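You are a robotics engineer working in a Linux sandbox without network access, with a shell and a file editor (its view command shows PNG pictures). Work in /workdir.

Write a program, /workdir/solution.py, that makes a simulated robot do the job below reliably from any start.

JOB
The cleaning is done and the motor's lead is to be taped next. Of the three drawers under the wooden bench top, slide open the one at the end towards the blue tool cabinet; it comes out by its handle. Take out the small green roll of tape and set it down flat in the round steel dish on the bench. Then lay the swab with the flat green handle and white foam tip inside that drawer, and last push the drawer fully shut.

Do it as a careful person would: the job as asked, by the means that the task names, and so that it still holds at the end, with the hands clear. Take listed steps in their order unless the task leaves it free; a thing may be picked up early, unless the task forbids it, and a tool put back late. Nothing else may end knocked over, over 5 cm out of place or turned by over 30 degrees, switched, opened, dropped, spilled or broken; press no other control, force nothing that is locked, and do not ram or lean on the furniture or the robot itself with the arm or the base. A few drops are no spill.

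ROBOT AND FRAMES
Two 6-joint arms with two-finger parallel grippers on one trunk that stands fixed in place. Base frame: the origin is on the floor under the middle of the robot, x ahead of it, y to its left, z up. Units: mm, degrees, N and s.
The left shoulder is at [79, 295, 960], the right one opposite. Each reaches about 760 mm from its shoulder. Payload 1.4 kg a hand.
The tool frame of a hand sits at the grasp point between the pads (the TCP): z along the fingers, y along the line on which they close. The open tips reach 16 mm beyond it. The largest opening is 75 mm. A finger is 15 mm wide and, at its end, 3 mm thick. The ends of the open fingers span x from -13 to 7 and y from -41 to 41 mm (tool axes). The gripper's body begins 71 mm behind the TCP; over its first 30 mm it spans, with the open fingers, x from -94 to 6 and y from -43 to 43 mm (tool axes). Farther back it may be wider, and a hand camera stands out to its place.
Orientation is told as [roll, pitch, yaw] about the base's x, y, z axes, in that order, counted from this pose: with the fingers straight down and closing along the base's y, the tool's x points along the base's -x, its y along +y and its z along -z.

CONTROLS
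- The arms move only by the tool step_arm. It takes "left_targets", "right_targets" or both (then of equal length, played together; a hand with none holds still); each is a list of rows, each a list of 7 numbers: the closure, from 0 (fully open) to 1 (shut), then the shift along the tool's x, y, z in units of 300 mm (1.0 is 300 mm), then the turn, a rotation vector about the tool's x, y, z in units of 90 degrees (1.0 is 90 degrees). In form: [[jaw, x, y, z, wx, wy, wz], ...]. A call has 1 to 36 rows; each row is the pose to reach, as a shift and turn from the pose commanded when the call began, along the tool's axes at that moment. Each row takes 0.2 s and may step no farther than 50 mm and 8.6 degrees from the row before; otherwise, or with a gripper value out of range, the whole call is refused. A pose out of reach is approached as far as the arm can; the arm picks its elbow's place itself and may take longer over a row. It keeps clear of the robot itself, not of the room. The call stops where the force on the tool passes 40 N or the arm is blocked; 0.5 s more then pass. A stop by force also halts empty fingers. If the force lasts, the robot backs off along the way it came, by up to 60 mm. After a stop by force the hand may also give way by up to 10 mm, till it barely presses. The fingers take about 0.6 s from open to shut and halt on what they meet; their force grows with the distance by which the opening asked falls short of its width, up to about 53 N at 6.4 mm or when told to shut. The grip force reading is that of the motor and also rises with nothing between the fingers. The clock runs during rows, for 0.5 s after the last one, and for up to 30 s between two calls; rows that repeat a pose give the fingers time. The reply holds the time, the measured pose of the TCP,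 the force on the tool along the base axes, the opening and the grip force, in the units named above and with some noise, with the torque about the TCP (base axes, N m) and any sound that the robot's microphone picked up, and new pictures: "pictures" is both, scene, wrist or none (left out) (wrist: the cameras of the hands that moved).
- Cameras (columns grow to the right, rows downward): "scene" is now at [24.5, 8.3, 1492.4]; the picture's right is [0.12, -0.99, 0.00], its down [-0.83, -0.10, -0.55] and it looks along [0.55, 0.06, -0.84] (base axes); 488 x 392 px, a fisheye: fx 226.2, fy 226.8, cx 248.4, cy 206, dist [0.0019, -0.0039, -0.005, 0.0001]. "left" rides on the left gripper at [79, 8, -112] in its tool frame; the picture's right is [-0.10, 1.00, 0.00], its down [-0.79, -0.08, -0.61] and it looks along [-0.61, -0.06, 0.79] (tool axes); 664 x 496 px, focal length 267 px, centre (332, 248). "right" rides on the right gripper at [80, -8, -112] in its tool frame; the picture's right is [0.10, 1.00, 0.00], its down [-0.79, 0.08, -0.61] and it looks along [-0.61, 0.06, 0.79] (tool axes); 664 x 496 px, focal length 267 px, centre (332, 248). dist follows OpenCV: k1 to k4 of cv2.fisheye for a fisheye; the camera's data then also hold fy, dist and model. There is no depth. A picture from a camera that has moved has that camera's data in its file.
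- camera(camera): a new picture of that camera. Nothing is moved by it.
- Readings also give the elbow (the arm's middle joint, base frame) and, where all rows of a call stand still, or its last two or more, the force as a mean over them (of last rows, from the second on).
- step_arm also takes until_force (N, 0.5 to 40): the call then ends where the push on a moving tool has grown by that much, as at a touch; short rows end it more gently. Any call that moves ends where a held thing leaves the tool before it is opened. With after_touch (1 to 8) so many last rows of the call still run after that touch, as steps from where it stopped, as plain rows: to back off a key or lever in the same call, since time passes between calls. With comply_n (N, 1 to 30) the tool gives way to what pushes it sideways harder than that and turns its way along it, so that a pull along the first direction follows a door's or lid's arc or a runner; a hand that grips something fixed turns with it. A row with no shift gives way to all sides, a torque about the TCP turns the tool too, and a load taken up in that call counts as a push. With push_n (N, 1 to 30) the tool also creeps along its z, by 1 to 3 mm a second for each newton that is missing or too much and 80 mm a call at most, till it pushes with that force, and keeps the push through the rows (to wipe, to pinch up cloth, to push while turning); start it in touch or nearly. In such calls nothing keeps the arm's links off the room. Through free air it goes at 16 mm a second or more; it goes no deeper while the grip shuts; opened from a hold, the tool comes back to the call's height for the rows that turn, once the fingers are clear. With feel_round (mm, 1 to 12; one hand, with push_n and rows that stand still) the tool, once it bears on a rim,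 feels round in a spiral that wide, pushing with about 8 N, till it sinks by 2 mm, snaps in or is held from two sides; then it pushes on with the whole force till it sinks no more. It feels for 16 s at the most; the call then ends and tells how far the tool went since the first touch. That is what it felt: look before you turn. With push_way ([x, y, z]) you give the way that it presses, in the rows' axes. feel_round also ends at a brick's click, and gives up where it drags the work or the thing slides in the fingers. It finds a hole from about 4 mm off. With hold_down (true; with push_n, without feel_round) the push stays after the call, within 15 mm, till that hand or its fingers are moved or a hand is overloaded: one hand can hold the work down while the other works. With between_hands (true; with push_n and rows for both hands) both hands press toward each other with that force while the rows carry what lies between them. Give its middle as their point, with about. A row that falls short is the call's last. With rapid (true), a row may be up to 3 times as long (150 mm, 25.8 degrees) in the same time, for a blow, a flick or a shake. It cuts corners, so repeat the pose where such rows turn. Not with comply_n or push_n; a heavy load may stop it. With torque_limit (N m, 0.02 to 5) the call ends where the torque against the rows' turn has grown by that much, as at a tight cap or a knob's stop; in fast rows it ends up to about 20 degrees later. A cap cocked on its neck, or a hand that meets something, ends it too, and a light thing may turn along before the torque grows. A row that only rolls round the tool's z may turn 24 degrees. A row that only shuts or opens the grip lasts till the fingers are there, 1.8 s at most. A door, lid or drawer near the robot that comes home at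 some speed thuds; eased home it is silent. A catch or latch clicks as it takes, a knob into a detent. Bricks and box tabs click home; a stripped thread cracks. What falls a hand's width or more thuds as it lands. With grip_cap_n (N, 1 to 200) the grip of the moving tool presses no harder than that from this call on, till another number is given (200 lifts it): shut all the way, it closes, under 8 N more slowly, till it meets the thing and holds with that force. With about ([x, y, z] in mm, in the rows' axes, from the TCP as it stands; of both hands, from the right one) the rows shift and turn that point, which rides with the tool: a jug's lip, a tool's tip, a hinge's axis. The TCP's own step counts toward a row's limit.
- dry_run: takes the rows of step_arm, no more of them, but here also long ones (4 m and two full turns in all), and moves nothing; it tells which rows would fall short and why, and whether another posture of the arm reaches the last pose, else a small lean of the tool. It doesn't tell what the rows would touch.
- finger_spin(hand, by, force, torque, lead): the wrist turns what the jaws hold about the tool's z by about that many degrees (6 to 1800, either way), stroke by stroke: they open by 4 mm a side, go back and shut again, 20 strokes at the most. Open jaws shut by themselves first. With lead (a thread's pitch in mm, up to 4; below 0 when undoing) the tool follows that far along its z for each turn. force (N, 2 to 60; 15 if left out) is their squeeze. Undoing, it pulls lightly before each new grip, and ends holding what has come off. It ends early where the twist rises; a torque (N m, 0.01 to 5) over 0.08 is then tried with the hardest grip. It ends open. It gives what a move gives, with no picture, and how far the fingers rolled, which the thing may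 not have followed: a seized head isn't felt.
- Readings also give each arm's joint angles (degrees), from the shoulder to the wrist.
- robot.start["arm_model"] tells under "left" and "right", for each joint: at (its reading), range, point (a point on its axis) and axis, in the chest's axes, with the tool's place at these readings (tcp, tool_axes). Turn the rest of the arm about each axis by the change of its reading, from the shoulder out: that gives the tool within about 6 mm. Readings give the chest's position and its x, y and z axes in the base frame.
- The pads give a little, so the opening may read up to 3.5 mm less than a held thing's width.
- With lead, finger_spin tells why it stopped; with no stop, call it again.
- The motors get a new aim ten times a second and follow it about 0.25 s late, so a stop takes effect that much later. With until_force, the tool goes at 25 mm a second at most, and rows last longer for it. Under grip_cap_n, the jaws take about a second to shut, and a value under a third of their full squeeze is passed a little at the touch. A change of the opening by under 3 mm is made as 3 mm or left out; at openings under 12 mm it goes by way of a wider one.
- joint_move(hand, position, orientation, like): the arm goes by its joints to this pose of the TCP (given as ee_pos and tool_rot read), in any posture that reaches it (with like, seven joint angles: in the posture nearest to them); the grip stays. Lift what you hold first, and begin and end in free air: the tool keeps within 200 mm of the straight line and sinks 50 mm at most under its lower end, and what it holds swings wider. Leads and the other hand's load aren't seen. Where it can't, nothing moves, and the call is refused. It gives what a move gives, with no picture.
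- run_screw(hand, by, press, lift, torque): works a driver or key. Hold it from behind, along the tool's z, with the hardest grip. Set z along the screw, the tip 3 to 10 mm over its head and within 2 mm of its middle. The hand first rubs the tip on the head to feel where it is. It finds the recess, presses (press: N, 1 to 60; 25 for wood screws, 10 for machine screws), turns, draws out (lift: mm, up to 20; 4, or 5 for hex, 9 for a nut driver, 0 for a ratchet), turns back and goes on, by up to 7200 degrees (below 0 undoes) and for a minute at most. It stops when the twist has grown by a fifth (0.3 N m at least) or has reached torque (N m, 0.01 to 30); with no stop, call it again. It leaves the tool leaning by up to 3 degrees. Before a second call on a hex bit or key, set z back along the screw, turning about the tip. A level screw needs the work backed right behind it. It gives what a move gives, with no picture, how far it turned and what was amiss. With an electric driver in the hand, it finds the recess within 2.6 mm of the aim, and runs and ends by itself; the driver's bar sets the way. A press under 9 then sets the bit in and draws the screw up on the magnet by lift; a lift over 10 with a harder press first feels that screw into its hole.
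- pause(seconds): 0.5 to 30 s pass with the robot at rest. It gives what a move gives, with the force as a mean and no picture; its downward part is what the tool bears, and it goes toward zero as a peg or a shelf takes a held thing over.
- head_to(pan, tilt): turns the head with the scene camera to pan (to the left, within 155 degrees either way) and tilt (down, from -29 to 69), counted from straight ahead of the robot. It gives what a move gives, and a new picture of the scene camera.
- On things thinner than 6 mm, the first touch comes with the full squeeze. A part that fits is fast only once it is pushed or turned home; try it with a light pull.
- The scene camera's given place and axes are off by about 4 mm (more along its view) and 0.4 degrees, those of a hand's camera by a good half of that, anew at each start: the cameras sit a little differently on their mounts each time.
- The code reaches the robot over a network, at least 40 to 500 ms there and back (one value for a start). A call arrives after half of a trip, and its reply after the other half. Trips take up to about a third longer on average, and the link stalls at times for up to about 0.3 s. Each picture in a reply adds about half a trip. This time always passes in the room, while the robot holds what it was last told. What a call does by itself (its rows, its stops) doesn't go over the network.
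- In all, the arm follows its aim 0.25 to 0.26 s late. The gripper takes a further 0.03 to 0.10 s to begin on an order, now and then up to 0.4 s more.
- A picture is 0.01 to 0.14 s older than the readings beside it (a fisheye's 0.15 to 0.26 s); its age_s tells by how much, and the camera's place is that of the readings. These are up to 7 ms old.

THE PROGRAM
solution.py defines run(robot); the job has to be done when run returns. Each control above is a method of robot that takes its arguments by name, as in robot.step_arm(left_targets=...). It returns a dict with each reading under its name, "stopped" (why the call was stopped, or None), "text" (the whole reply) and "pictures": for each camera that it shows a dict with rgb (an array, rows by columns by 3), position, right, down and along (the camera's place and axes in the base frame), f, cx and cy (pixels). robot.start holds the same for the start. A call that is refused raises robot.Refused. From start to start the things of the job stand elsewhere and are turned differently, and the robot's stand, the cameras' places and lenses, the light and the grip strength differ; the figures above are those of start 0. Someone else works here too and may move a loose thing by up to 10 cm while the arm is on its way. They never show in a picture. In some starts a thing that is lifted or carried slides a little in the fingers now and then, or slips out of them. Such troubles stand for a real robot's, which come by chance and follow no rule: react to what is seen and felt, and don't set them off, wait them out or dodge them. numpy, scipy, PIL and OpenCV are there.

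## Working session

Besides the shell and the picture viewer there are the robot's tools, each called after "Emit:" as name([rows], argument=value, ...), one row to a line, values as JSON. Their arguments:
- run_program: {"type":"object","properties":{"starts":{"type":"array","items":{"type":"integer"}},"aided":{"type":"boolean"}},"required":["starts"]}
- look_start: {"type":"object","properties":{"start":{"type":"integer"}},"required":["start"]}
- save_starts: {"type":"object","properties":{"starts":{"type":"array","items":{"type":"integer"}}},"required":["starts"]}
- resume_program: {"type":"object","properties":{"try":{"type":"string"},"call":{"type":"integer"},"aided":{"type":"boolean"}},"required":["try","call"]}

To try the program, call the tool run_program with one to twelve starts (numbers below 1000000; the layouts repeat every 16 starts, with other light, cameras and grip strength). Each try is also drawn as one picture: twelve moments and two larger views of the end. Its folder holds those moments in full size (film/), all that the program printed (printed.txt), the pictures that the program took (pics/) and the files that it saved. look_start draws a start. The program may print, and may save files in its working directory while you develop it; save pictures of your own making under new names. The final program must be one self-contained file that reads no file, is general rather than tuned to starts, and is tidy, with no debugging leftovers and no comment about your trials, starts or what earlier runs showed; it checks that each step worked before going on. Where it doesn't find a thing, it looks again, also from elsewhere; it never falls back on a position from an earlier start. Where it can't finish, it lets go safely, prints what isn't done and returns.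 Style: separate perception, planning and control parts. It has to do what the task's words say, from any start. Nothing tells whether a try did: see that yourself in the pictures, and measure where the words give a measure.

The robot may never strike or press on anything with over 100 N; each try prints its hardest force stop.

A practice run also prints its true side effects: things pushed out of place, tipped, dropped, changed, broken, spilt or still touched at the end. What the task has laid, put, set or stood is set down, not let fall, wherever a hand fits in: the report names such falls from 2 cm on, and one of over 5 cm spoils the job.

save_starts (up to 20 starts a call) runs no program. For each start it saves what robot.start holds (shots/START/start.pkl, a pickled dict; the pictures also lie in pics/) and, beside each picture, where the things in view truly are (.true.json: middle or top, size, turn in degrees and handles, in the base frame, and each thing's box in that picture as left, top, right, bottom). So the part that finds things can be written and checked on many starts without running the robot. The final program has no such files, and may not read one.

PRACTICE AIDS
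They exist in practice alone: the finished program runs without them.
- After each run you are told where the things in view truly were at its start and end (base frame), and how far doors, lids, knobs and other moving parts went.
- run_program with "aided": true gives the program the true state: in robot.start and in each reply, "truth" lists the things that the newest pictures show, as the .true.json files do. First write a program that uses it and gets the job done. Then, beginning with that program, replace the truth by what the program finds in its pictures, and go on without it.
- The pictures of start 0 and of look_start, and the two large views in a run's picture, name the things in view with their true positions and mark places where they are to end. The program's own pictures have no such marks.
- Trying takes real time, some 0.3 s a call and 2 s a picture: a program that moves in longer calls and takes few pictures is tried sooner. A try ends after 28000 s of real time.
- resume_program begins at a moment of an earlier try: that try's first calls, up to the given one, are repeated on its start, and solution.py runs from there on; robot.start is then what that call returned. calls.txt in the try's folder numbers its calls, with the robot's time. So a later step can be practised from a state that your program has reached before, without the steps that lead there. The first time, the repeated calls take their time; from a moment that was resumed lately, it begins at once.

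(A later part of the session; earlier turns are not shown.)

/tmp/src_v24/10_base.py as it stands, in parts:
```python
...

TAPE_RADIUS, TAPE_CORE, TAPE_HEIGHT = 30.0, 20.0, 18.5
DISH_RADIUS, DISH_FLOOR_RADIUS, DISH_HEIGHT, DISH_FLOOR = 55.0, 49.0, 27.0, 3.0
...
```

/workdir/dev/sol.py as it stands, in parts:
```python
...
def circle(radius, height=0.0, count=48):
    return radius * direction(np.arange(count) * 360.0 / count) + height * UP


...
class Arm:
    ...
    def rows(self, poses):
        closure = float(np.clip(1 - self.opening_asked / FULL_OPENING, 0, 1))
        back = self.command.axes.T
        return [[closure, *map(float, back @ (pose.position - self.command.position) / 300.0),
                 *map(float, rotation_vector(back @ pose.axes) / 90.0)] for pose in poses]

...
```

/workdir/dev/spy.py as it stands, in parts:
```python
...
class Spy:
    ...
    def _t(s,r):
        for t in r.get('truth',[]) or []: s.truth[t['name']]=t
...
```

```bash
cd /workdir; cat dev/t61.py; echo ------; cat dev/t66.py; echo -----; cat dev/t60.py; grep -n "def tape_outline" -A28 src/20_perception.py; grep -n "def sight_held" -A18 src/20_perception.py; grep -n "^def sight(" -A40 src/20_perception.py
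```

```text
from replay import *
import pickle,multiprocessing as mp
D=pickle.load(open('/tmp/held.pkl','rb'))
def prior(x):
    thing=S.TAPE if x['opening']>40 else min(S.OTHER_GRIPS[S.TAPE],key=lambda t:abs(t.gripped_at[1]-x['off'][1]))
    return thing,S.Pose(thing.centred(np.array(x['off'])),S.tool_axes(x['take'][3],x['take'][2]).T)
def one(x):
    thing,h=prior(x);r=S.sight_held(S.hand_view(x['pic'],x['tool'],x['opening']),x['tool'],thing,h)
    return h,r
if __name__=='__main__':
    R=mp.Pool(2).map(one,D,4);rows=[]
    for x,(h,r) in zip(D,R):
        ax=x['tool'].axes
        e0=ax@(h.position-x['true']);e1=ax@((r or h).position-x['true'])
        sl=np.degrees(np.arccos(abs((x['seen'].skew.T@ax@(r or h).axes)[2,2])))
        tl=min(x['tilt'],180-x['tilt'])
        rows.append((x['take'][2],np.hypot(*e0[:2]),abs(e0[2]),np.hypot(*e1[:2]),abs(e1[2]),r is None,abs(sl-tl),np.linalg.norm((r or h).position-h.position)))
        if np.nanmax([*rows[-1][1:5],rows[-1][-1]])>8: print(x['run'],x['n'],x['take'],'prior',h.position,'fit',r and r.position,'true',x['true'],'slant',round(sl),tl)
    rows=np.array(rows)
    for lo,hi in ((-30,0),(5,20),(25,30),(35,35),(40,40),(45,45),(50,65)):
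        s=rows[(rows[:,0]>=lo)&(rows[:,0]<=hi)]
        if len(s): print(lo,hi,len(s),'mean',np.nanmean(s[:,1:],0).round(1),'max',np.nanmax(s[:,1:],0).round(1))
------
# head detection + first close look of the tape, on logged runs, for two model sizes
from replay import *
from t56 import hv
import multiprocessing as mp
def nums(s): return [float(x) for x in re.findall(r'-?\d+\.?\d*(?:e-?\d+)?',s)]
def size(Rr,H):
    S.TAPE_RADIUS,S.TAPE_HEIGHT=Rr,H;S.TAPE_SOLID=np.vstack([S.circle(Rr,s*H/2) for s in (-1,1)])
def one(d):
    try: lines=open(d+'/dbg.txt').read().split('\n');L=log(d)
    except Exception: return None
    n=0;op=None;loc=None;looks=[];prev=None
    for l in lines:
        if l.startswith('#'): n=int(l[1:].split()[0])
        elif l.startswith('OPENED') and op is None: op=(n,float(l.split()[1]))
        elif l.startswith('LOCATED tape'): loc=nums(l)[:3];prev=S.Sighting(S.Pose(np.array(loc),np.eye(3))),1.0
        elif l.startswith('GLIMPSE (') : break
        elif l.startswith('SEEN tape') and prev:
            looks.append((n,*prev));x=nums(l);prev=S.Sighting(S.Pose(np.array(x[:3]),np.eye(3)),S.rotation_matrix(x[-3:])),0.6
    if not op: return None
    cast,b=survey(L);v=view(L,op[0],cast);out=[]
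    for Rr,H in ((31,19),(30,18.5)):
        size(Rr,H)
        top=S.drawer_top_view([v],b,op[1],15.).walled(v.position,S.DRAWER_RIM)
        m=max([S.tape_match(p)[0] for p in S.green_patches(top)],default=0)
        res=[]
        for n,exp,doubt in looks[:3]:
            hvw,_,_,tool=hv(L,n);ms=[];S.dbg=lambda *a:ms.append(a[2:4])
            s=S.sight(hvw,tool,S.tape_outline,exp,doubt);res.append((*ms[0],*((s.as_seen_from(tool).relative_to(tool).position) if s else [np.nan]*3)))
        out.append((m,res))
    return d.split('/')[-1],out
R=[r for r in mp.Pool(2).map(one,sorted(glob.glob('/workdir/runs/03[1245689]_start*')+glob.glob('/workdir/runs/040_start*')),1) if r]
m=np.array([[o[0] for o in r[1]] for r in R]);np.set_printoptions(precision=2)
print(len(R),'head merits sorted',np.sort(m,0)[:8].T,m.mean(0))
A=[np.array(sum([r[1][k][1] for r in R],[])) for k in (0,1)]
for a in A: print(len(a),'merit/share mean',a[:,:2].mean(0),'low',np.sort(a[:,1])[:8],'none',np.isnan(a[:,2]).sum())
dd=A[1][:,2:]-A[0][:,2:];print('change',np.nanmean(dd,0),np.nanstd(dd,0),np.nanmax(abs(dd),0))
-----
from replay import *
import pickle,multiprocessing as mp
def nums(s): return [float(x) for x in re.findall(r'-?\d+\.?\d*(?:e-?\d+)?',s)]
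def one(d):
    try: lines=open(d+'/dbg.txt').read().split('\n');L=log(d)
    except Exception: return []
    out=[];n=0;take=off=None;err={}
    for l in lines:
        if l.startswith('#'): n=int(l[1:].split()[0])
        elif l.startswith('TAKE'):
            m=re.match(r'TAKE (?:(\S+)/\S+ )?(\w+) t(\S+) h(\S+)',l)
            take=m and (float(m[1] or 0),m[2],float(m[3]),float(m[4]));k=0
        elif l.startswith('GLIMPSE (') or l.startswith('STAGED'): break
        elif l.startswith('OFFSET'): off=nums(l[l.index('['):])
        elif l.startswith('DISH') and take and off:
            ns=nums(l)
            if l.rstrip().endswith('None'): continue
            i=[k for k,(t,kw,r) in enumerate(L) if kw.get('n',0)<=n and t=='camera'][-1]
            sd,pic=list(L[i][2]['pictures'].items())[0];last=[r for t,kw,r in L[:i+1] if 'left_ee_pos' in r][-1]
            now={x['name']:x for x in L[i][2].get('truth',[])};th=truth_at(L,i)
            has='insulating tape' in th
            tool=pose(last,sd)
            if sd not in err: err[sd]=S.camera_error(L[0][2]['pictures'][sd],pose(L[0][2],sd))
            pic={**{k:v for k,v in pic.items()},'position':np.array(pic['position'])-tool.axes@err[sd]}
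            seen=S.Sighting(S.Pose(np.array(ns[-6:-3]),np.eye(3)),S.rotation_matrix(ns[-3:]))
            dish=has and np.array(th['steel parts dish']['centre'])*[1,1,0]+[0,0,800]
            tape=seen.as_seen_from(tool).place(np.array(th['insulating tape']['centre'])-dish) if has else np.full(3,np.nan)
            if has and np.linalg.norm(tape-tool.position)>50: tape=np.full(3,np.nan)
            out.append(dict(run=d.split('/')[-1],n=n,k=k,pic=pic,tool=tool,opening=last[sd+'_opening'],take=take,off=off,true=(tape-tool.position)@tool.axes,tilt=th['insulating tape']['tilt'] if has else np.nan,seen=seen,logged=ns[:3] if len(ns)==12 else None));k+=1
    return out
D=sum(mp.Pool(2).map(one,sorted(glob.glob('/workdir/runs/0[234]*_start*')),1),[])
pickle.dump(D,open('/tmp/held.pkl','wb'));print(len(D))
508:def tape_outline(view, pose):
509-    """Both edges of the green face in view, which pales in a glare, and the foot and sides of the wall."""
510-    face = np.copysign(TAPE_HEIGHT / 2, (view.position - pose.position) @ pose.axes[:, 2])
511-    rings = [circle(TAPE_RADIUS, face), circle(TAPE_CORE, face, 24)]
512-    wall, wall_normals = silhouette(view, pose, TAPE_SOLID, 48)
513-    low = np.abs(wall[:, 2] - face) > 1
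514-    normals = np.vstack([sign * outward(view.project(pose.place(ring)))
515-                         for ring, sign in zip(rings, (1, -1))] + [wall_normals[low]])
516-
517-    def likeness(pixels):
518-        inner, outer = colours_across(view, pixels, normals)
519-        step, glare = inner - outer, ramp(inner[..., LIGHT], 5.1, 5.3)
520-        darker_wall = 0.5 * step[..., LIGHT] * ramp(outer[..., GREEN], 0.02, 0.12)
521-        bluer_sheen = -glare * step[..., WARMTH]
522-        contrast = np.max([greenness(inner) - greenness(outer), darker_wall, bluer_sheen], 0)
523-        return soft(contrast, 0.15) * ramp(inner[..., GREEN] + 0.04 * glare, 0.02, 0.1)
524-    return np.vstack(rings + [wall[low]]), normals, likeness
525-
526-
527-def swab_outline(view, pose):
528-    """The green handle and the white foam tip, as far as the nearer does not hide the other."""
529-    points, normals = map(np.vstack, zip(silhouette(view, pose, SWAB_HANDLE_SOLID, 80),
530-                                         silhouette(view, pose, SWAB_FOAM_SOLID, 40)))
531-    pixels, is_foam = view.project(pose.place(points)), np.arange(len(points)) >= 80
532-    near = is_foam == ((view.position - pose.position) @ pose.axes[:, 0] > SWAB_NECK)
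533-    shows = near | (((pixels[:, None] - pixels[near]) * normals[near]).sum(-1).max(1) > 1.0)
534-    points, normals, is_foam = points[shows], normals[shows], is_foam[shows]
535-
536-    def likeness(pixels):
692:def sight_held(view, tool, thing, hold):
693-    """How the tape sits between the pads, which let it slide and turn only along them, or None.
694-
695-    Seen edge-on, it does not show how far from the camera it is."""
696-    def pose_of(values):
697-        return Pose(tool.place(thing.centred(hold.position) + values[:3] * [5.0, 1.2, 5.0]),
698-                    tool.axes @ rotation_matrix(values[3:6] * [2.5, 8.0, 2.5]) @ hold.axes)
699-
700-    values = fit_outline(view, thing.outline, pose_of, 14.0)
701-    if values is None:
702-        return None
703-    tape = pose_of(values)
704-    is_edge_on = abs((view.position - tape.position) @ tape.axes[:, 2]) < TAPE_HEIGHT / 2 + 6.0
705-    return None if is_edge_on else tape.relative_to(tool)
706-
707-
708-def search_dish(view, tool, expected):
709-    """Looks for the dish at its expected place and then in a ring around it."""
710-    for shift in (np.zeros(3), *circle(75.0, count=7)):
670:def sight(view, tool, outline, expected, doubt=1.0, spin=0.0, lean=0.0):
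671-    """A new sighting of a thing near an expected one, or None.
672-
673-    The hand droops about a point behind it. The thing may lie aside, spun or leaning."""
674-    guess = expected.as_seen_from(tool)
675-    pivot = tool.position - DROOP_LEVER * tool.axes[:, 2] * [1, 1, 0]
676-
677-    def droop(values):
678-        return rotation_matrix(doubt * 3.5 * values[:3])
679-
680-    def pose_of(values):
681-        lying = Pose(guess.position + doubt * values[3:6] * [12.0, 12.0, 4.0 + 0.5 * lean],
682-                     guess.axes @ rotation_matrix(doubt * values[6:] * [lean, lean, spin]))
683-        return lying.turned(droop(values), pivot)
684-
685-    values = fit_outline(view, outline, pose_of, 45.0 * doubt, 0.5 + 0.01 * lean)
686-    if values is None:
687-        return None
688-    skew = droop(values) @ expected.skew
689-    return Sighting(pose_of(values).turned(skew.T, tool.position), skew)
690-
691-
692-def sight_held(view, tool, thing, hold):
693-    """How the tape sits between the pads, which let it slide and turn only along them, or None.
694-
695-    Seen edge-on, it does not show how far from the camera it is."""
696-    def pose_of(values):
697-        return Pose(tool.place(thing.centred(hold.position) + values[:3] * [5.0, 1.2, 5.0]),
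698-                    tool.axes @ rotation_matrix(values[3:6] * [2.5, 8.0, 2.5]) @ hold.axes)
699-
700-    values = fit_outline(view, thing.outline, pose_of, 14.0)
701-    if values is None:
702-        return None
703-    tape = pose_of(values)
704-    is_edge_on = abs((view.position - tape.position) @ tape.axes[:, 2]) < TAPE_HEIGHT / 2 + 6.0
705-    return None if is_edge_on else tape.relative_to(tool)
706-
707-
708-def search_dish(view, tool, expected):
709-    """Looks for the dish at its expected place and then in a ring around it."""
710-    for shift in (np.zeros(3), *circle(75.0, count=7)):
```

```bash
cd /workdir/dev; export OMP_NUM_THREADS=1; python3 t60.py; for sz in "30.0 20.0 18.5" "30.5 20.0 19.0" "30.5 20.0 18.5" "31.0 20.0 19.0"; do echo == $sz; python3 - $sz <<'E'
import sys,re
src=open('t61.py').read()
R,C,H=map(float,sys.argv[1:])
src=src.replace("D=pickle.load",f"S.TAPE_RADIUS,S.TAPE_CORE,S.TAPE_HEIGHT={R},{C},{H};S.TAPE_SOLID=np.vstack([S.circle({R},s*{H}/2) for s in (-1,1)])\nD=pickle.load")
src=src.replace("if np.nanmax([*rows[-1][1:5],rows[-1][-1]])>8:","if np.nanmax([*rows[-1][3:5],0])>8:")
open('/workdir/dev/_t.py','w').write(src)
E
python3 _t.py 2>&1 | grep -v Warn | cut -c1-200; done
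```

```text
210
== 30.0 20.0 18.5
022_start129 44 (0.0, 'left', 35.0, 90.0) prior [-3.2  0.   8. ] fit [-6.3 -0.  15.3] true [-1.   3.1  8.7] slant 4 4
022_start133 131 (0.0, 'right', 20.0, -225.0) prior [ 4.1  0.  12.4] fit [-1.  -0.4 22.1] true [ 2.6 -6.  16.8] slant 13 12
031_start239 83 (0.0, 'right', 50.0, 30.0) prior [2.  0.  9.3] fit None true [ 8.8 -1.3  3.7] slant 4 1
031_start239 88 (0.0, 'right', 50.0, 30.0) prior [2.  0.  9.3] fit None true [ 8.1 -0.8  3.2] slant 5 2
038_start18 80 (0.0, 'right', 35.0, 45.0) prior [1. 0. 3.] fit None true [-6.   2.3  8.4] slant 9 28
038_start18 83 (0.0, 'right', 35.0, 45.0) prior [1. 0. 3.] fit None true [-6.4 -0.9  7.4] slant 13 29
038_start22 80 (0.0, 'left', 0.0, 0.0) prior [-2.2  0.   4.4] fit [-1.4 -0.3  4.9] true [-7.3  5.2  4.6] slant 2 3
-30 0 6 mean [5.9 3.2 5.9 2.5 0.  2.1 3.3] max [9.5 7.7 8.1 5.2 0.  3.7 5.9]
5 20 26 mean [2.7 2.7 1.9 1.2 0.  1.1 4.8] max [ 7.2 15.6  8.2  5.3  0.   2.4 14.4]
25 30 30 mean [3.2 3.  1.7 0.6 0.  0.9 4.8] max [10.7 19.8  4.3  1.9  0.   2.8 21.3]
35 35 48 mean [2.6 2.6 1.9 0.7 0.  1.2 3.5] max [ 9.1  6.9  9.1  2.3  1.  19.2  8. ]
40 40 32 mean [3.  1.8 1.6 0.7 0.  0.6 4.2] max [ 7.9  4.9  4.6  2.5  1.   2.9 11.7]
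45 45 32 mean [3.4 2.3 4.  2.2 0.8 1.3 1.5] max [6.8 4.  6.8 4.  1.  3.3 7.8]
50 65 36 mean [4.3 1.7 4.  1.4 0.8 1.7 0.6] max [8.5 3.7 8.5 3.5 1.  3.7 6.2]
== 30.5 20.0 19.0
022_start129 44 (0.0, 'left', 35.0, 90.0) prior [-3.2  0.   8. ] fit [-7.9 -0.2 17.7] true [-1.   3.1  8.7] slant 5 4
022_start133 128 (0.0, 'right', 20.0, -225.0) prior [ 4.1  0.  12.4] fit [-1.5 -0.1 23.5] true [ 2.8 -5.5 17.3] slant 15 14
022_start133 131 (0.0, 'right', 20.0, -225.0) prior [ 4.1  0.  12.4] fit [-2.3 -0.3 24.4] true [ 2.6 -6.  16.8] slant 13 12
031_start239 83 (0.0, 'right', 50.0, 30.0) prior [2.  0.  9.3] fit None true [ 8.8 -1.3  3.7] slant 4 1
031_start239 88 (0.0, 'right', 50.0, 30.0) prior [2.  0.  9.3] fit None true [ 8.1 -0.8  3.2] slant 5 2
034_start27 82 (24.5, 'right', 45.0, 15.0) prior [ 2.4 23.   8.3] fit [ 0.5 23.1 13.6] true [ 5.7 20.4  7.4] slant 9 8
038_start18 80 (0.0, 'right', 35.0, 45.0) prior [1. 0. 3.] fit None true [-6.   2.3  8.4] slant 9 28
038_start18 83 (0.0, 'right', 35.0, 45.0) prior [1. 0. 3.] fit None true [-6.4 -0.9  7.4] slant 13 29
-30 0 6 mean [5.9 3.2 4.8 2.8 0.  2.4 5.2] max [9.5 7.7 6.9 7.8 0.  4.6 8.4]
5 20 26 mean [2.7 2.7 3.8 1.5 0.  1.2 5.9] max [ 7.2 15.6 10.2  7.2  0.   2.7 15.4]
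25 30 30 mean [3.2 3.  3.5 0.8 0.  0.9 5.6] max [10.7 19.8  7.1  3.1  0.   3.  22.9]
35 35 48 mean [2.6 2.6 3.7 0.7 0.  1.2 4.4] max [ 9.1  6.9 11.8  2.4  1.  19.2 10.8]
40 40 32 mean [3.  1.8 3.2 1.  0.  0.6 4.6] max [ 7.9  4.9  7.5  3.7  1.   2.9 14.8]
45 45 32 mean [3.4 2.3 3.8 2.1 0.8 1.2 1.2] max [6.8 4.  8.5 4.  1.  3.3 5.6]
50 65 36 mean [4.3 1.7 4.4 1.4 0.8 1.9 1. ] max [ 8.5  3.7  8.5  3.6  1.   7.7 13.6]
== 30.5 20.0 18.5
022_start129 44 (0.0, 'left', 35.0, 90.0) prior [-3.2  0.   8. ] fit [-7.1 -0.1 16.3] true [-1.   3.1  8.7] slant 4 4
022_start133 128 (0.0, 'right', 20.0, -225.0) prior [ 4.1  0.  12.4] fit [-1.  -0.1 22.5] true [ 2.8 -5.5 17.3] slant 15 14
022_start133 131 (0.0, 'right', 20.0, -225.0) prior [ 4.1  0.  12.4] fit [-1.7 -0.2 23.2] true [ 2.6 -6.  16.8] slant 12 12
031_start239 83 (0.0, 'right', 50.0, 30.0) prior [2.  0.  9.3] fit None true [ 8.8 -1.3  3.7] slant 4 1
031_start239 88 (0.0, 'right', 50.0, 30.0) prior [2.  0.  9.3] fit None true [ 8.1 -0.8  3.2] slant 5 2
038_start18 80 (0.0, 'right', 35.0, 45.0) prior [1. 0. 3.] fit None true [-6.   2.3  8.4] slant 9 28
038_start18 83 (0.0, 'right', 35.0, 45.0) prior [1. 0. 3.] fit None true [-6.4 -0.9  7.4] slant 13 29
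-30 0 6 mean [5.9 3.2 5.  2.6 0.  2.3 4.6] max [9.5 7.7 7.2 7.2 0.  4.2 8. ]
5 20 26 mean [2.7 2.7 3.  1.3 0.  0.9 5.2] max [ 7.2 15.6  9.2  6.2  0.   2.3 15.1]
25 30 30 mean [3.2 3.  2.4 0.7 0.  0.9 5.1] max [10.7 19.8  5.8  2.5  0.   2.7 22. ]
35 35 48 mean [2.6 2.6 2.4 0.7 0.  1.2 3.7] max [ 9.1  6.9 10.2  2.3  1.  19.2  9.1]
40 40 32 mean [3.  1.8 2.1 0.8 0.  0.6 4.1] max [ 7.9  4.9  5.9  3.   1.   2.9 13. ]
45 45 32 mean [3.4 2.3 4.  2.1 0.7 1.3 1.5] max [6.8 4.  6.8 4.  1.  3.3 8. ]
50 65 36 mean [4.3 1.7 4.  1.4 0.8 1.7 0.7] max [8.5 3.7 8.5 3.5 1.  3.7 7.7]
== 31.0 20.0 19.0
022_start129 44 (0.0, 'left', 35.0, 90.0) prior [-3.2  0.   8. ] fit [-8.7 -0.2 18.8] true [-1.   3.1  8.7] slant 4 4
022_start129 47 (0.0, 'left', 35.0, 90.0) prior [-3.2  0.   8. ] fit [-8.3 -0.  17.8] true [-2.   1.9 11.6] slant 8 9
022_start133 128 (0.0, 'right', 20.0, -225.0) prior [ 4.1  0.  12.4] fit [-2.3 -0.  24.8] true [ 2.8 -5.5 17.3] slant 15 14
022_start133 131 (0.0, 'right', 20.0, -225.0) prior [ 4.1  0.  12.4] fit [-2.9 -0.1 25.3] true [ 2.6 -6.  16.8] slant 12 12
022_start134 45 (0.0, 'left', -5.0, 60.0) prior [-0.9  0.   6.4] fit [-2.9  0.3 14.5] true [-6.2  5.6  4.8] slant 9 4
022_start134 82 (0.0, 'left', 20.0, 90.0) prior [1.9 0.  9.4] fit [-2.5  0.6 15.3] true [-1.1  0.5  6.2] slant 9 11
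031_start239 83 (0.0, 'right', 50.0, 30.0) prior [2.  0.  9.3] fit None true [ 8.8 -1.3  3.7] slant 4 1
031_start239 88 (0.0, 'right', 50.0, 30.0) prior [2.  0.  9.3] fit None true [ 8.1 -0.8  3.2] slant 5 2
031_start241 49 (0.0, 'left', 25.0, 75.0) prior [-2.7  0.   9.7] fit [-5.1 -0.8 15.2] true [-0.2  0.6  8.6] slant 20 19
032_start241 49 (0.0, 'left', 25.0, 75.0) prior [-2.1  0.   8.7] fit [-4.6 -1.  15.1] true [-0.   0.4  7.9] slant 21 19
032_start242 83 (0.0, 'right', 20.0, 90.0) prior [-1.6  0.   8.9] fit [ 1.3 -0.6 23.1] true [ 6.8  0.9 15.4] slant 27 26
034_start27 82 (24.5, 'right', 45.0, 15.0) prior [ 2.4 23.   8.3] fit [-0.1 23.1 14.1] true [ 5.7 20.4  7.4] slant 10 8
038_start18 80 (0.0, 'right', 35.0, 45.0) prior [1. 0. 3.] fit None true [-6.   2.3  8.4] slant 9 28
038_start18 83 (0.0, 'right', 35.0, 45.0) prior [1. 0. 3.] fit None true [-6.4 -0.9  7.4] slant 13 29
038_start21 77 (0.0, 'right', 40.0, -255.0) prior [ 6.4  0.  14.2] fit [ 2.   0.6 22.1] true [ 6.4 -0.1 14.2] slant 3 5
038_start28 69 (0.0, 'right', 35.0, 75.0) prior [-1.3  0.  11.2] fit [-4.9  0.4 18.1] true [ 0.8 -0.8 12.1] slant 6 5
040_start24 114 (0.0, 'right', 45.0, 30.0) prior [5.6 0.  4.6] fit [ 5.3  0.1 10.1] true [10.4  0.2  3.2] slant 16 16
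040_start45 77 (0.0, 'right', 25.0, 75.0) prior [2.9 0.  8.5] fit [-1.3 -0.5 13.8] true [ 4.2 -2.   7.4] slant 3 2
041_start17 54 (0.0, 'left', 25.0, 75.0) prior [-4.3  0.   5.3] fit None true [ 5.4  0.5 25.2] slant 21 16
041_start21 59 (0.0, 'right', 40.0, -255.0) prior [ 5.9  0.  12.9] fit [-1.8  0.4 26.9] true [ 2.7  0.1 18.5] slant 3 5
-30 0 6 mean [5.9 3.2 4.3 4.1 0.  2.7 7.3] max [ 9.5  7.7  6.4  9.7  0.   5.  10.9]
5 20 26 mean [2.7 2.7 5.2 1.9 0.  1.  7.2] max [ 7.2 15.6 11.1  8.3  0.   2.6 16.6]
25 30 30 mean [3.2 3.  5.1 1.7 0.  1.  5.8] max [10.7 19.8  9.9 19.8  1.   4.9 24.4]
35 35 48 mean [2.6 2.6 4.8 0.8 0.  1.2 5.2] max [ 9.1  6.9 13.1  2.9  1.  19.2 12.1]
40 40 32 mean [3.  1.8 4.2 1.3 0.  0.6 5.2] max [ 7.9  4.9  8.7  4.1  1.   2.9 16. ]
45 45 32 mean [3.4 2.3 3.9 2.  0.7 1.2 1.3] max [6.8 4.  9.2 4.  1.  3.3 6.3]
50 65 36 mean [4.3 1.7 4.4 1.4 0.8 1.7 1. ] max [ 8.5  3.7  8.5  3.5  1.   3.7 10. ]
```

```bash
cd /workdir; rm -f dev/_t.py; sed -i 's/^TAPE_RADIUS, TAPE_CORE, TAPE_HEIGHT = 30.0, 20.0, 18.5/TAPE_RADIUS, TAPE_CORE, TAPE_HEIGHT = 30.5, 20.0, 18.5/' src/10_base.py; dev/build.sh; cd dev; python3 final.py /tmp/final_v25.py; python3 lint.py /tmp/final_v25.py; awk 'length>105{print FILENAME": "FNR": "length}' /tmp/final_v25.py; wc -l /tmp/final_v25.py; sed -n 80,330p /tmp/final_v25.py
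```

```text
unused run
undefined []
blank runs 0 trailing 0
/tmp/final_v25.py: 823: 107
/tmp/final_v25.py: 1721: 107
2501 /tmp/final_v25.py


def heading_of(vector):
    return np.degrees(np.arctan2(vector[..., 1], vector[..., 0]))


def wrap(angle, period=360.0):
    return (angle + period / 2) % period - period / 2


def rotation_vector(matrix):
    return Rotation.from_matrix(matrix).as_rotvec(degrees=True)


def rotation_matrix(vector):
    return Rotation.from_rotvec(vector, degrees=True).as_matrix()


FINGERS_DOWN = np.diag([-1.0, 1.0, -1.0])


def tool_axes(heading, tilt, bank=0.0):
    """Fingers tilted from straight down towards the heading; unless banked, they close level."""
    return turn("z", heading) @ turn("x", bank) @ turn("y", -np.asarray(tilt, float)) @ FINGERS_DOWN


def levelling_tilt(axes, normal):
    """The tilt at which a tool holds a thing level, if it grips with these axes across this normal."""
    local = normal @ axes
    return wrap(np.degrees(np.arctan2(local[..., 0], local[..., 2])) - 20.0, 180.0) + 20.0


@dataclass(frozen=True)
class Pose:
    position: np.ndarray
    axes: np.ndarray

    def shifted(self, shift):
        return Pose(self.position + shift, self.axes)

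    def turned(self, rotation, pivot):
        return Pose(pivot + rotation @ (self.position - pivot), rotation @ self.axes)

    def place(self, points):
        """Points of this frame in the base frame."""
        return self.position + np.asarray(points, float) @ self.axes.T

    def relative_to(self, frame):
        return Pose((self.position - frame.position) @ frame.axes, frame.axes.T @ self.axes)

    def backed(self, distance):
        return self.shifted(-distance * self.axes[:, 2])

    def towards(self, other, fractions):
        """Positions and axes on the straight way to another pose."""
        fractions = np.asarray(fractions, float)[:, None]
        spin = rotation_vector(self.axes.T @ other.axes)
        return (self.position + fractions * (other.position - self.position),
                self.axes @ rotation_matrix(fractions * spin))

    def gap(self, other):
        """Distance and angle to another pose."""
        return (np.linalg.norm(other.position - self.position),
                np.linalg.norm(rotation_vector(self.axes.T @ other.axes)))


@dataclass(frozen=True)
class Bench:
    """Where the bench stands, told by the drawer of the job."""
    origin: np.ndarray
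    heading: float      # of v
    end: int = 1        # the drawer is at the right (1) or the left (-1) end

    @property
    def axes(self):
        return turn("z", self.heading - 90.0)

    @property
    def inward(self):
        return direction(self.heading)

    @property
    def span(self):
        """u of the top's left and right ends."""
        middle = -self.end * DRAWER_PITCH
        return middle - BENCH_LENGTH / 2, middle + BENCH_LENGTH / 2

    def to_base(self, points):
        return np.asarray(points, float) @ self.axes.T + self.origin

    def to_bench(self, points):
        return (np.asarray(points, float) - self.origin) @ self.axes

    def handle(self, opened):
        return self.to_base([0.0, -opened, HANDLE_Z])


def surface_under(place):
    return BENCH_TOP if place[2] > BENCH_TOP - 15.0 else DRAWER_FLOOR


# ======================================================================================
# Robot model
# ======================================================================================
# A posture is [azimuth, shoulder, elbow, wrist pitch, wrist yaw, roll], with the same
# senses for both arms.

SHOULDER = {"left": np.array([60.0, 300.0, 960.0]), "right": np.array([60.0, -300.0, 960.0])}
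SHOULDER_OFFSET, UPPER_ARM, ELBOW_OFFSET, FOREARM, WRIST_LINK = 20.0, 264.0, 60.0, 245.0, 74.0
WRIST_TO_TCP = np.array([44.0, 0.0, 166.3])
POSTURE_MIN = np.array([-146.0, -86.0, 2.0, -86.0, -86.0, -116.0])
POSTURE_MAX = np.array([146.0, 116.0, 173.0, 86.0, 86.0, 116.0])
FULL_OPENING, FINGERTIP = 75.0, 16.0
CAMERA_AT, CAMERA_AXIS = np.array([79.0, 0.0, -112.0]), np.array([-0.61, 0.0, 0.79])
PLATE = (np.array([-90.0, -445.0, 782.0]), np.array([176.0, 445.0, 872.0]))
MAST_AT, MAST_RADIUS, STAND_RADIUS = np.array([-30.0, 0.0]), 45.0, 70.0


def arm_frames(side, postures):
    """Joint centres, TCP and tool axes for postures (N, 6)."""
    azimuth, shoulder, elbow, pitch, yaw, roll = np.atleast_2d(postures).T
    radial = direction(azimuth)

    def along(angle):
        angle = np.radians(angle)[:, None]
        return np.sin(angle) * radial + np.cos(angle) * UP

    lean = shoulder + elbow + pitch
    joints = {"shoulder": SHOULDER[side] + SHOULDER_OFFSET * radial}
    joints["elbow"] = joints["shoulder"] + UPPER_ARM * along(shoulder)
    joints["crook"] = joints["elbow"] + ELBOW_OFFSET * along(shoulder + elbow - 90)
    joints["pitch"] = joints["crook"] + FOREARM * along(shoulder + elbow)
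    joints["wrist"] = joints["pitch"] + WRIST_LINK * along(lean)
    joints["motor"] = joints["wrist"] + 55.0 * along(lean - 90)
    axes = turn("z", azimuth) @ turn("y", lean) @ turn("x", -yaw) @ turn("z", roll)
    return joints, joints["wrist"] + axes @ WRIST_TO_TCP, axes


def pose_at(side, posture):
    _, positions, axes = arm_frames(side, posture)
    return Pose(positions[0], axes[0])


def upper_limits(postures):
    """The straighter the elbow, the less far the wrist bends down."""
    limits = np.broadcast_to(POSTURE_MAX, np.shape(postures)).copy()
    limits[..., 3] = np.minimum(limits[..., 3], 68.0 + 0.22 * np.asarray(postures)[..., 2])
    return limits


def solve_postures(side, positions, axes):
    """Postures for TCP poses, and the room left to the limits (below 0: out of reach)."""
    axes = np.reshape(axes, (-1, 3, 3))
    wrist = positions - axes @ WRIST_TO_TCP - SHOULDER[side]
    azimuth = heading_of(wrist)
    local = turn("z", -azimuth) @ axes
    yaw = np.degrees(np.arcsin(np.clip(local[:, 1, 2], -1, 1)))
    lean = np.degrees(np.arctan2(local[:, 0, 2], local[:, 2, 2]))
    rest = turn("x", yaw) @ turn("y", -lean) @ local
    roll = heading_of(rest[:, :, 0])
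    out = (np.hypot(wrist[:, 0], wrist[:, 1]) - SHOULDER_OFFSET
           - WRIST_LINK * np.sin(np.radians(lean)))
    up = wrist[:, 2] - WRIST_LINK * np.cos(np.radians(lean))
    span, lower = np.hypot(out, up), np.hypot(FOREARM, ELBOW_OFFSET)
    bend = np.arccos(np.clip((span**2 - UPPER_ARM**2 - lower**2) / (2 * UPPER_ARM * lower), -1, 1))
    shoulder = np.degrees(np.arctan2(out, up)
                          - np.arctan2(lower * np.sin(bend), UPPER_ARM + lower * np.cos(bend)))
    elbow = np.degrees(bend + np.arctan2(ELBOW_OFFSET, FOREARM))
    postures = np.stack([azimuth, shoulder, elbow, wrap(lean - shoulder - elbow), yaw, roll], 1)
    to_limits = np.minimum(postures - POSTURE_MIN, upper_limits(postures) - postures).min(1)
    return postures, np.minimum(2.0 * to_limits, UPPER_ARM + lower - span)


def posture_for(side, pose):
    return solve_postures(side, pose.position, pose.axes)[0][0]


def room_at(side, pose):
    return solve_postures(side, pose.position, pose.axes)[1][0]


def bounded(postures, least_elbow=21.0):
    """Within the joints' ranges, and with the elbow not quite straight; bending it keeps the height."""
    bend = np.maximum(least_elbow - np.asarray(postures)[..., 2:3], 0)
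    postures = postures + bend * [0.0, -0.5, 1.0, -0.5, 0.0, 0.0]
    return np.clip(postures, POSTURE_MIN - 1, upper_limits(postures) + 1)


def finger_balls(opening):
    """Balls (x, y, z, radius) in the tool frame along the edges of both fingers."""
    balls = []
    for rise in (2, 7, 13, 19, 26, 34, 44, 58, 74):
        thickness = 3.0 + 0.28 * rise
        radius = 1.5 + 0.04 * rise
        front, back = 6.0 - radius, -5.0 - 0.9 * rise + radius
        outline = ((front, radius), (front, thickness - radius), (back, radius),
                   ((front + back) / 2, 0.7 * thickness - radius))
        balls += [(x, sign * (opening / 2 + y), FINGERTIP - rise, radius)
                  for x, y in outline for sign in (-1, 1)]
    return np.array(balls)


def hand_balls(side):
    """Balls in the tool frame for the gripper's body and its camera."""
    camera_y = 8.0 if side == "left" else -8.0
    balls = [(x, y, -86.0, 18.0) for x in (-78, -44, -10) for y in (-32, 0, 32)]
    balls += [(-44.0, 0.0, z, 34.0) for z in (-112, -138)]
    balls += [(x, camera_y, -122.0, 11.0) for x in (5, 25, 45, 62)]
    balls += [(80.0, camera_y, -114.0, 17.0)]
    return np.array(balls)


def arm_balls(joints):
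    """Centres (N, M, 3) and radii of balls along the links; the upper arm comes first."""
    links = (("shoulder", "elbow", 6, 38.0), ("crook", "pitch", 7, 34.0),
             ("pitch", "motor", 2, 40.0), ("wrist", "motor", 2, 34.0))
    centres, radii = [], []
    for start, end, count, radius in links:
        share = np.linspace(0, 1, count)[:, None]
        centres.append(joints[start][:, None] * (1 - share) + joints[end][:, None] * share)
        radii += [radius] * count
    return np.concatenate(centres, 1), np.array(radii)


def place_balls(balls, positions, axes):
    return positions[:, None] + balls[:, :3] @ np.swapaxes(axes, 1, 2), balls[:, 3]


def body_balls(side, posture, opening=FULL_OPENING):
    """All balls of one arm in one posture."""
    joints, position, axes = arm_frames(side, posture)
    links, link_radii = arm_balls(joints)
    tool = np.vstack([hand_balls(side), finger_balls(opening)])
    hand, hand_radii = place_balls(tool, position, axes)
    return np.vstack([links[0], hand[0]]), np.concatenate([link_radii, hand_radii])


# ======================================================================================
# Perception: pictures
# ======================================================================================
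# Colours are kept as logarithms, so that shade and exposure change only the first of them.

LIGHT, WARMTH, GREEN = range(3)


def ramp(values, low, high):
    return np.clip((values - low) / (high - low), 0, 1)


def soft(values, scale):
    return values / (np.abs(values) + scale)
```

```bash
sed -n 316,720p /tmp/final_v25.py
```

```text
# ======================================================================================
# Perception: pictures
# ======================================================================================
# Colours are kept as logarithms, so that shade and exposure change only the first of them.

LIGHT, WARMTH, GREEN = range(3)


def ramp(values, low, high):
    return np.clip((values - low) / (high - low), 0, 1)


def soft(values, scale):
    return values / (np.abs(values) + scale)


def log_colours(rgb):
    red, green, blue = np.moveaxis(np.log(cv2.GaussianBlur(np.float32(rgb), (0, 0), 0.7) + 8), -1, 0)
    return np.dstack([(red + green + blue) / 3, red - blue, green - (red + blue) / 2])


def colour_cast(pictures):
    """The tint of the grey walls and floor, which fill most of the pictures."""
    lit = [log_colours(picture["rgb"])[(picture["rgb"].min(-1) > 40) & (picture["rgb"].max(-1) < 235)]
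           for picture in pictures]
    return np.median(np.concatenate(lit), 0) * [0, 1, 1]


class View:
    """A picture with its camera. Colours are NaN where the room is not seen."""

    def __init__(self, picture, cast=0.0):
        self.position = np.array(picture["position"], float)
        axes = np.array([picture["right"], picture["down"], picture["along"]], float).T
        self.axes = Rotation.from_matrix(axes).as_matrix()
        self.focal = np.array([picture["f"], picture.get("fy", picture["f"])])
        self.centre = np.array([picture["cx"], picture["cy"]])
        self.distortion = picture["dist"] if picture.get("model") == "fisheye" else None
        self.colours = np.float32(log_colours(picture["rgb"]) - cast)
        if self.distortion is not None:
            rows, columns = np.indices(self.colours.shape[:2])
            self.colours[np.hypot(columns - self.centre[0], rows - self.centre[1])
                         > 0.48 * self.colours.shape[1]] = np.nan

    def stretch(self, angle):
        return 1 + sum(k * angle**(2 * i + 2) for i, k in enumerate(self.distortion))

    def project(self, points):
        local = (points - self.position) @ self.axes
        if self.distortion is None:
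            return local[..., :2] / np.maximum(local[..., 2:], 1.0) * self.focal + self.centre
        aside = np.maximum(np.linalg.norm(local[..., :2], axis=-1, keepdims=True), 1e-9)
        angle = np.arctan2(aside, local[..., 2:])
        return local[..., :2] / aside * angle * self.stretch(angle) * self.focal + self.centre

    def ray(self, pixel):
        offset = (np.asarray(pixel, float) - self.centre) / self.focal
        if self.distortion is None:
            return self.axes @ unit([*offset, 1.0])
        bent = max(np.linalg.norm(offset), 1e-9)
        angle = bent / self.stretch(bent)
        return self.axes @ [*(offset / bent * np.sin(angle)), np.cos(angle)]

    def sample(self, pixels):
        flat = np.float32(pixels).reshape(-1, 2)
        padded = np.vstack([flat, np.zeros((-len(flat) % 1024, 2), np.float32)]).reshape(-1, 1024, 2)
        colours = cv2.remap(self.colours, padded, None, cv2.INTER_LINEAR, borderValue=(np.nan,) * 3)
        return colours.reshape(-1, 3)[:len(flat)].reshape(pixels.shape[:-1] + (3,))

    def hide(self, bodies, margin=3):
        """Blanks what lies behind convex bodies, each given by points in space."""
        mask = np.zeros(self.colours.shape[:2], np.uint8)
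        for points in bodies:
            pixels = np.clip(self.project(points), -5000, 5000)
            cv2.fillConvexPoly(mask, cv2.convexHull(np.int32(np.round(pixels))), 1)
        self.colours[ndimage.binary_dilation(mask, iterations=margin)] = np.nan
        return self

    def hide_horizon(self):
        """Blanks what a hand's camera sees at too flat an angle to tell its place."""
        pixels = np.dstack(np.indices(self.colours.shape[:2])[::-1])
        rays = unit(np.dstack([(pixels - self.centre) / self.focal, np.ones(pixels.shape[:2])]))
        self.colours[rays @ self.axes[2] > -0.55] = np.nan
        return self


def box_corners(low, high):
    return np.array(list(product(*zip(low, high))), float)


def circle(radius, height=0.0, count=48):
    return radius * direction(np.arange(count) * 360.0 / count) + height * UP


def bevelled_bar(start, end, width, height, bevel):
    low, high = np.array([start, -width / 2, -height / 2]), np.array([end, width / 2, height / 2])
    return np.vstack([box_corners(low + cut, high - cut) for cut in bevel * (1 - np.eye(3))])


TAPE_SOLID = np.vstack([circle(TAPE_RADIUS, sign * TAPE_HEIGHT / 2) for sign in (-1, 1)])
SWAB_HANDLE_SOLID = bevelled_bar(-SWAB_HALF, SWAB_NECK, SWAB_WIDTH, SWAB_HEIGHT, 1.8)
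SWAB_FOAM_SOLID = bevelled_bar(SWAB_NECK, SWAB_HALF, FOAM_WIDTH, FOAM_HEIGHT, 2.5) + UP


def scene_view(picture, cast, postures, shift=0.0):
    """A view of the head's camera, without the robot's own parts; the shift corrects its place."""
    view = View(picture, cast)
    bodies = [box_corners((x, y, 850.0), (x + 80.0, y + 85.0, PLATE[1][2]))
              for x in (-80.0, 0.0, 80.0) for y in np.arange(-425.0, 425.0, 85.0)]
    for side in SIDES:
        for centre, radius in zip(*body_balls(side, postures[side])):
            bodies.append(centre + circle(1.2 * radius + 6.0, count=10) @ view.axes.T)
    view.hide(bodies, margin=2)
    view.position += shift
    return view


def hand_view(picture, pose, opening, load=None):
    """A view of a hand's camera, without the gripper and what it holds."""
    fingers = finger_balls(opening)
    parts = [fingers[sign * fingers[:, 1] > 0, :3] for sign in (-1, 1)]
    parts += [box_corners((-94, -75, -150), (6, 75, -58))] + ([] if load is None else [load])
    return View(picture).hide([pose.place(part) for part in parts], margin=7)


class TopView:
    """A level rectangle of the bench frame as seen from above, pieced together from views."""

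    def __init__(self, views, bench, us, vs, height, step=3.0):
        self.bench, self.step = bench, step
        self.u, self.v = np.meshgrid(np.arange(*us, step), np.arange(*vs, step))
        self.points = bench.to_base(np.dstack([self.u, self.v, np.full(self.u.shape, height)]))
        self.colours = np.full(self.points.shape, np.nan, np.float32)
        best = np.full(self.u.shape, -np.inf)
        for view in views:
            colours = view.sample(view.project(self.points))
            facing = unit(self.points - view.position) @ view.axes[:, 2]
            better = np.isfinite(colours[..., 0]) & (facing > best)
            self.colours[better], best[better] = colours[better], facing[better]
        self.light, self.warmth, self.green = np.moveaxis(self.colours, -1, 0)
        self.seen = np.isfinite(self.light)

    def walled(self, eye, rim):
        """Blanks what walls of this height, before it and at its sides, hide from an eye."""
        places = self.bench.to_bench(self.points)
        rise = self.bench.to_bench(eye) - places
        u, v, _ = np.moveaxis(places + rise * (rim - places[..., 2:]) / rise[..., 2:], -1, 0)
        self.seen &= (u >= self.u.min()) & (u <= self.u.max()) & (v >= self.v.min())
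        self.colours[~self.seen] = np.nan
        return self

    def cropped(self, box):
        part = copy(self)
        for name in ("u", "v", "points", "colours", "light", "warmth", "green", "seen"):
            setattr(part, name, getattr(self, name)[box])
        return part

    def look_up(self, image, points):
        """The values of an image like this view at points, and how far outside of it these lie."""
        cells = (self.bench.to_bench(points)[..., 1::-1] - [self.v[0, 0], self.u[0, 0]]) / self.step
        within = np.clip(np.round(cells), 0, np.array(image.shape) - 1).astype(int)
        return image[within[..., 0], within[..., 1]], self.step * np.linalg.norm(cells - within, axis=-1)

    def mean_under(self, evidence, shape, extent, least_seen=0.55):
        """Mean of the evidence under a shape laid at each place; NaN where it is mostly unseen."""
        offsets = np.arange(-int(extent / self.step), int(extent / self.step) + 1) * self.step
        kernel = np.float32(shape(*np.meshgrid(offsets, offsets)))
        total, share = (cv2.filter2D(np.float32(image), -1, kernel / kernel.sum(),
                                     borderType=cv2.BORDER_CONSTANT)
                        for image in (np.nan_to_num(evidence), self.seen))
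        return np.where(share > least_seen, total / np.maximum(share, 0.01), np.nan)

    def peak(self, score):
        """The best score and its place, as the middle of the plateau around it."""
        score = np.nan_to_num(score, nan=-1.0)
        index = np.unravel_index(score.argmax(), score.shape)
        near = radial_distance(self.points, self.points[index]) < 20.0
        weights = np.maximum(score - score[index] + 0.06, 0) * near
        return score[index], np.average(self.points.reshape(-1, 3), 0, weights.ravel())


def annulus(inner, outer):
    return lambda u, v: (np.hypot(u, v) >= inner) & (np.hypot(u, v) <= outer)


def sector(inner, outer, angle):
    def shape(u, v):
        return annulus(inner, outer)(u, v) & (np.abs(wrap(np.degrees(np.arctan2(v, u)) - angle)) < 45)
    return shape


def strip(start, end, inner, outer, angle):
    """Both sides of a line through the origin, between distances along it and from it."""
    def shape(u, v):
        along, aside, _ = np.moveaxis(np.dstack([u, v, u]) @ turn("z", angle), -1, 0)
        return (along >= start) & (along <= end) & (np.abs(aside) >= inner) & (np.abs(aside) <= outer)
    return shape


# ======================================================================================
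# Perception: the bench and the cabinet, from the head's camera
# ======================================================================================

def woodenness(top):
    return (ramp(top.warmth, 0.08, 0.2) * ramp(top.warmth, 0.8, 0.6)
            * ramp(top.light, *(np.nanmedian(top.light) - [0.9, 0.5])))


def lit_wood(top):
    return np.exp(top.light) * ramp(top.warmth, 0.0, 0.35)


def find_bench(views):
    """The bench as if the job's drawer were the right one, or None."""
    step, rim = 12.0, 60.0
    top = TopView(views, Bench(np.zeros(3), 90.0), (-1800, 1812), (-1800, 1812), BENCH_TOP, step)
    evidence = np.float32(np.nan_to_num(woodenness(top) - 0.4))
    middle = (len(evidence) // 2,) * 2
    best = (-np.inf, None)
    for heading in range(0, 360, 2):
        upright = cv2.warpAffine(evidence, cv2.getRotationMatrix2D(middle, heading - 90, 1.0),
                                 evidence.shape)
        inner, outer = (cv2.boxFilter(upright, -1, (int((BENCH_LENGTH + grow) / step) | 1,
                                                    int((BENCH_DEPTH + grow) / step) | 1),
                                      normalize=False) for grow in (0, 2 * rim))
        score = np.where(top.v > BENCH_DEPTH / 2, inner - 1.5 * (outer - inner), -np.inf)
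        index = np.unravel_index(score.argmax(), score.shape)
        if score[index] > best[0]:
            origin = [top.u[index] + DRAWER_PITCH, top.v[index] - BENCH_DEPTH / 2 - BENCH_EDGE, 0.0]
            best = score[index], Bench(turn("z", heading - 90) @ origin, float(heading))
    if best[0] * step**2 < 0.2 * BENCH_LENGTH * BENCH_DEPTH:
        return None
    return best[1]


def find_cabinet(views, bench):
    """Roughly where the largest blue piece of furniture stands, or None."""
    left, right = bench.span
    best = (1500, None)
    for view in views:
        warmth, green = view.colours[..., WARMTH], view.colours[..., GREEN]
        blue = ndimage.binary_opening((warmth < -0.55) & (green > -0.03))
        solid = ndimage.binary_opening(ndimage.binary_closing(blue, iterations=4), iterations=7)
        labels, count = ndimage.label(solid)
        for label in range(1, count + 1):
            pixels = np.argwhere(labels == label)[:, ::-1]
            ray = view.ray(pixels.mean(0))
            place = view.position + ray * (view.position[2] - 500.0) / max(-ray[2], 0.25)
            u, v, _ = bench.to_bench(place)
            if len(pixels) > best[0] and not (left < u < right and -100 < v < BENCH_DEPTH):
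                best = len(pixels), place
    return best[1]


def bench_towards(bench, place):
    """The bench told by the drawer at the end towards a place."""
    if bench.to_bench(place)[0] > np.mean(bench.span):
        return bench
    return Bench(bench.to_base([-2 * DRAWER_PITCH, 0, 0]), bench.heading, -1)


def sharpen_bench(views, bench):
    """Sets the bench frame by the top's front edge and by its end next to the drawer."""
    left, right = bench.span
    top = TopView(views, bench, (left + 60, right - 30), (BENCH_EDGE - 60, BENCH_EDGE + 60),
                  BENCH_TOP, 2.0)
    rise = np.nan_to_num(ndimage.gaussian_filter(lit_wood(top), (1.5, 5), order=(1, 0)))
    rise = np.maximum(rise, 0) / (rise.max(0) + 0.2)
    slopes, offsets = np.meshgrid(np.arange(-0.07, 0.07, 0.002), np.arange(-40.0, 40.0, 1.0))
    us = top.u[0, ::5]
    rows = (60.0 + offsets[..., None] + slopes[..., None] * us) / top.step
    columns = np.broadcast_to(np.arange(len(us)) * 5.0, rows.shape)
    best = ndimage.map_coordinates(rise, [rows, columns], order=1).sum(-1).argmax()
    bench = replace(bench, origin=bench.to_base([0, offsets.flat[best], 0]),
                    heading=bench.heading + np.degrees(np.arctan(slopes.flat[best])))
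    end = bench.span[bench.end > 0]
    top = TopView(views, bench, (end - 70, end + 70), (BENCH_EDGE + 20, 380), BENCH_TOP, 2.0)
    profile = np.ma.median(np.ma.masked_invalid(lit_wood(top)), 0).filled(np.nan)
    fall = np.nan_to_num(-bench.end * ndimage.gaussian_filter1d(profile, 2.0, order=1))
    shift = top.u[0, fall.argmax()] - end if fall.max() > 1.0 else 0.0
    return replace(bench, origin=bench.to_base([shift, 0, 0]))


def find_opening(view, bench, expected):
    """How far the drawer stands out, by the edge of its dark blue front against the floor, or None.

    That is the outermost of the edges; the rim makes another against the drawer's inside."""
    front = DRAWER_FRONT - expected
    height = FRONT_LOW if bench.to_bench(view.position)[1] < front else DRAWER_RIM
    top = TopView([view], bench, (-170, 170), (front - 50, front + 50), height, 2.0)
    fall = -ndimage.gaussian_filter1d(top.light + 2 * np.minimum(top.warmth, 0), 2.0, axis=0, order=1)
    profile = np.where(np.isfinite(fall).mean(1) > 0.25, np.ma.median(np.ma.masked_invalid(fall), 1), 0)
    edges = (profile == ndimage.maximum_filter1d(profile, 13)) & (profile > max(0.06, profile.max() / 2))
    return DRAWER_FRONT + 2.0 - top.v[edges.argmax(), 0] if edges.any() else None


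# ======================================================================================
# Perception: the things and the clutter, from the head's camera
# ======================================================================================
# A thing's pose has its origin in the middle of where it is gripped. The swab's x points
# to its foam tip. The dish's origin is under its middle.

def bench_top_view(views, bench, height):
    return TopView(views, bench, bench.span, (BENCH_EDGE, BENCH_CLEAR_DEPTH + 120), BENCH_TOP + height)


def drawer_top_view(views, bench, opened, height):
    """The drawer's floor, as far as it is pulled out from under the bench top."""
    front = DRAWER_FRONT + DRAWER_PANEL - opened
    return TopView(views, bench, (-DRAWER_INNER_HALF, DRAWER_INNER_HALF),
                   (front, max(BENCH_EDGE + 40, front + 30)), DRAWER_FLOOR + height)


def find_dish(views, bench):
    """The pose of a grey disc of the dish's size with wood all round it, or None."""
    top = bench_top_view(views, bench, DISH_HEIGHT)
    grey = ramp(top.warmth, 0.27, 0.1) * ramp(top.warmth, -0.6, -0.35)
    dull = ramp(top.green, 0.25, 0.12)
    score = (top.mean_under(np.maximum(grey * dull, 0.5 * (1 - dull)), annulus(33, DISH_RADIUS - 3), 80)
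             - top.mean_under(1 - ramp(top.warmth, 0.1, 0.27), annulus(62, 78), 80, 0.35))
    merit, place = top.peak(score)
    return Pose(place - DISH_HEIGHT * UP, np.eye(3)) if merit > 0.45 else None


def green_share(top, full):
    """How green each place is, from 0 to 1; yellow does not count."""
    return ramp(top.green, 0.08, full) * ramp(top.warmth, 0.75, 0.5)


def green_patches(top):
    """Small top views around each green patch."""
    labels, _ = ndimage.label(ndimage.binary_opening(green_share(top, 0.22) > 0.5))
    margin = int(60 / top.step)
    return [top.cropped(tuple(slice(max(side.start - margin, 0), side.stop + margin) for side in box))
            for box in ndimage.find_objects(labels)]


def tape_match(top):
    """The merit and pose of the best green ring, half of which may be hidden."""
    green = green_share(top, 0.25)
    sides = np.ma.masked_invalid([top.mean_under(green, sector(17, TAPE_RADIUS, angle), 50, 0.3)
                                  for angle in range(0, 360, 60)])
    ring = np.where(sides.count(0) >= 3, (sides.min(0) + sides.mean(0)).filled(0) / 2, np.nan)
    score = (ring - 0.8 * top.mean_under(green, annulus(42, 50), 50, 0.2)
             - 0.2 * top.mean_under(green, annulus(0, 9), 50, 0.2))
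    merit, place = top.peak(score)
    return merit, Pose(place, np.eye(3))


def swab_match(top):
    """The merit and pose of the best green strip with a white end."""
    green = green_share(top, 0.35)
    around = np.nan_to_num(top.mean_under(top.light, annulus(22, 36), 36, 0.2), nan=9.0)
    white = ramp(top.light - around, 0.0, 0.3) * ramp(top.warmth, 0.3, 0.15) * (1 - green)
    marks = np.linspace(-SWAB_HALF, SWAB_NECK, 4)
    best = (-np.inf, None)
    for angle in range(0, 360, 5):
        def under(evidence, *sizes):
            return top.mean_under(evidence, strip(*sizes, angle), 80, 0.3)
        thirds = [under(green, start, end, 0, 4.5) for start, end in zip(marks, marks[1:])]
        score = (0.5 * np.min(thirds, 0) + 0.5 * np.mean(thirds, 0)
                 - 1.5 * under(green, -SWAB_HALF, SWAB_NECK, 16, 24)
                 + 0.4 * np.nan_to_num(under(white, SWAB_NECK + 3, SWAB_HALF - 3, 0, 7)))
        if np.nan_to_num(score, nan=-1.0).max() > best[0]:
            merit, place = top.peak(score)
            best = merit, Pose(place, top.bench.axes @ turn("z", angle))
    return best


def find_likenesses(thing, views, bench, opened=0.0, strictness=1.0):
    """Poses of all that looks like a thing, on the bench top or in the drawer; the best comes first."""
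    tops = [bench_top_view(views, bench, thing.seen_at)]
    if opened:
        tops += [drawer_top_view([view], bench, opened, thing.seen_at).walled(view.position, DRAWER_RIM)
                 for view in views]
    matches = [thing.match(patch) for top in tops for patch in green_patches(top)]
    return [pose.shifted((thing.rest - thing.seen_at) * UP)
            for merit, pose in sorted(matches, key=lambda match: -match[0])
            if merit > strictness * thing.least_match]


def find_thing(thing, view, bench, opened, decoys, strictness=1.0):
    """Likely poses of the tape or the swab; decoys are places of what only looks like it."""
    return [pose for pose in find_likenesses(thing, [view], bench, opened, strictness)
            if all(np.linalg.norm(pose.position - decoy) > 58.0 for decoy in decoys)]


@dataclass(frozen=True)
class Clutter:
    """Things on a level surface: the distance to them at each place, and their height."""
    top_view: TopView
    covered: np.ndarray
    height: float
    shift: np.ndarray = 0.0     # of the surface since it was seen

    @cached_property
    def distances(self):
        if not self.covered.any():
            return np.full(self.covered.shape, 1000.0)
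        return self.top_view.step * (ndimage.distance_transform_edt(~self.covered)
                                     - ndimage.distance_transform_edt(self.covered))

    def distance(self, points):
        nearest, beyond = self.top_view.look_up(self.distances, points - self.shift)
```

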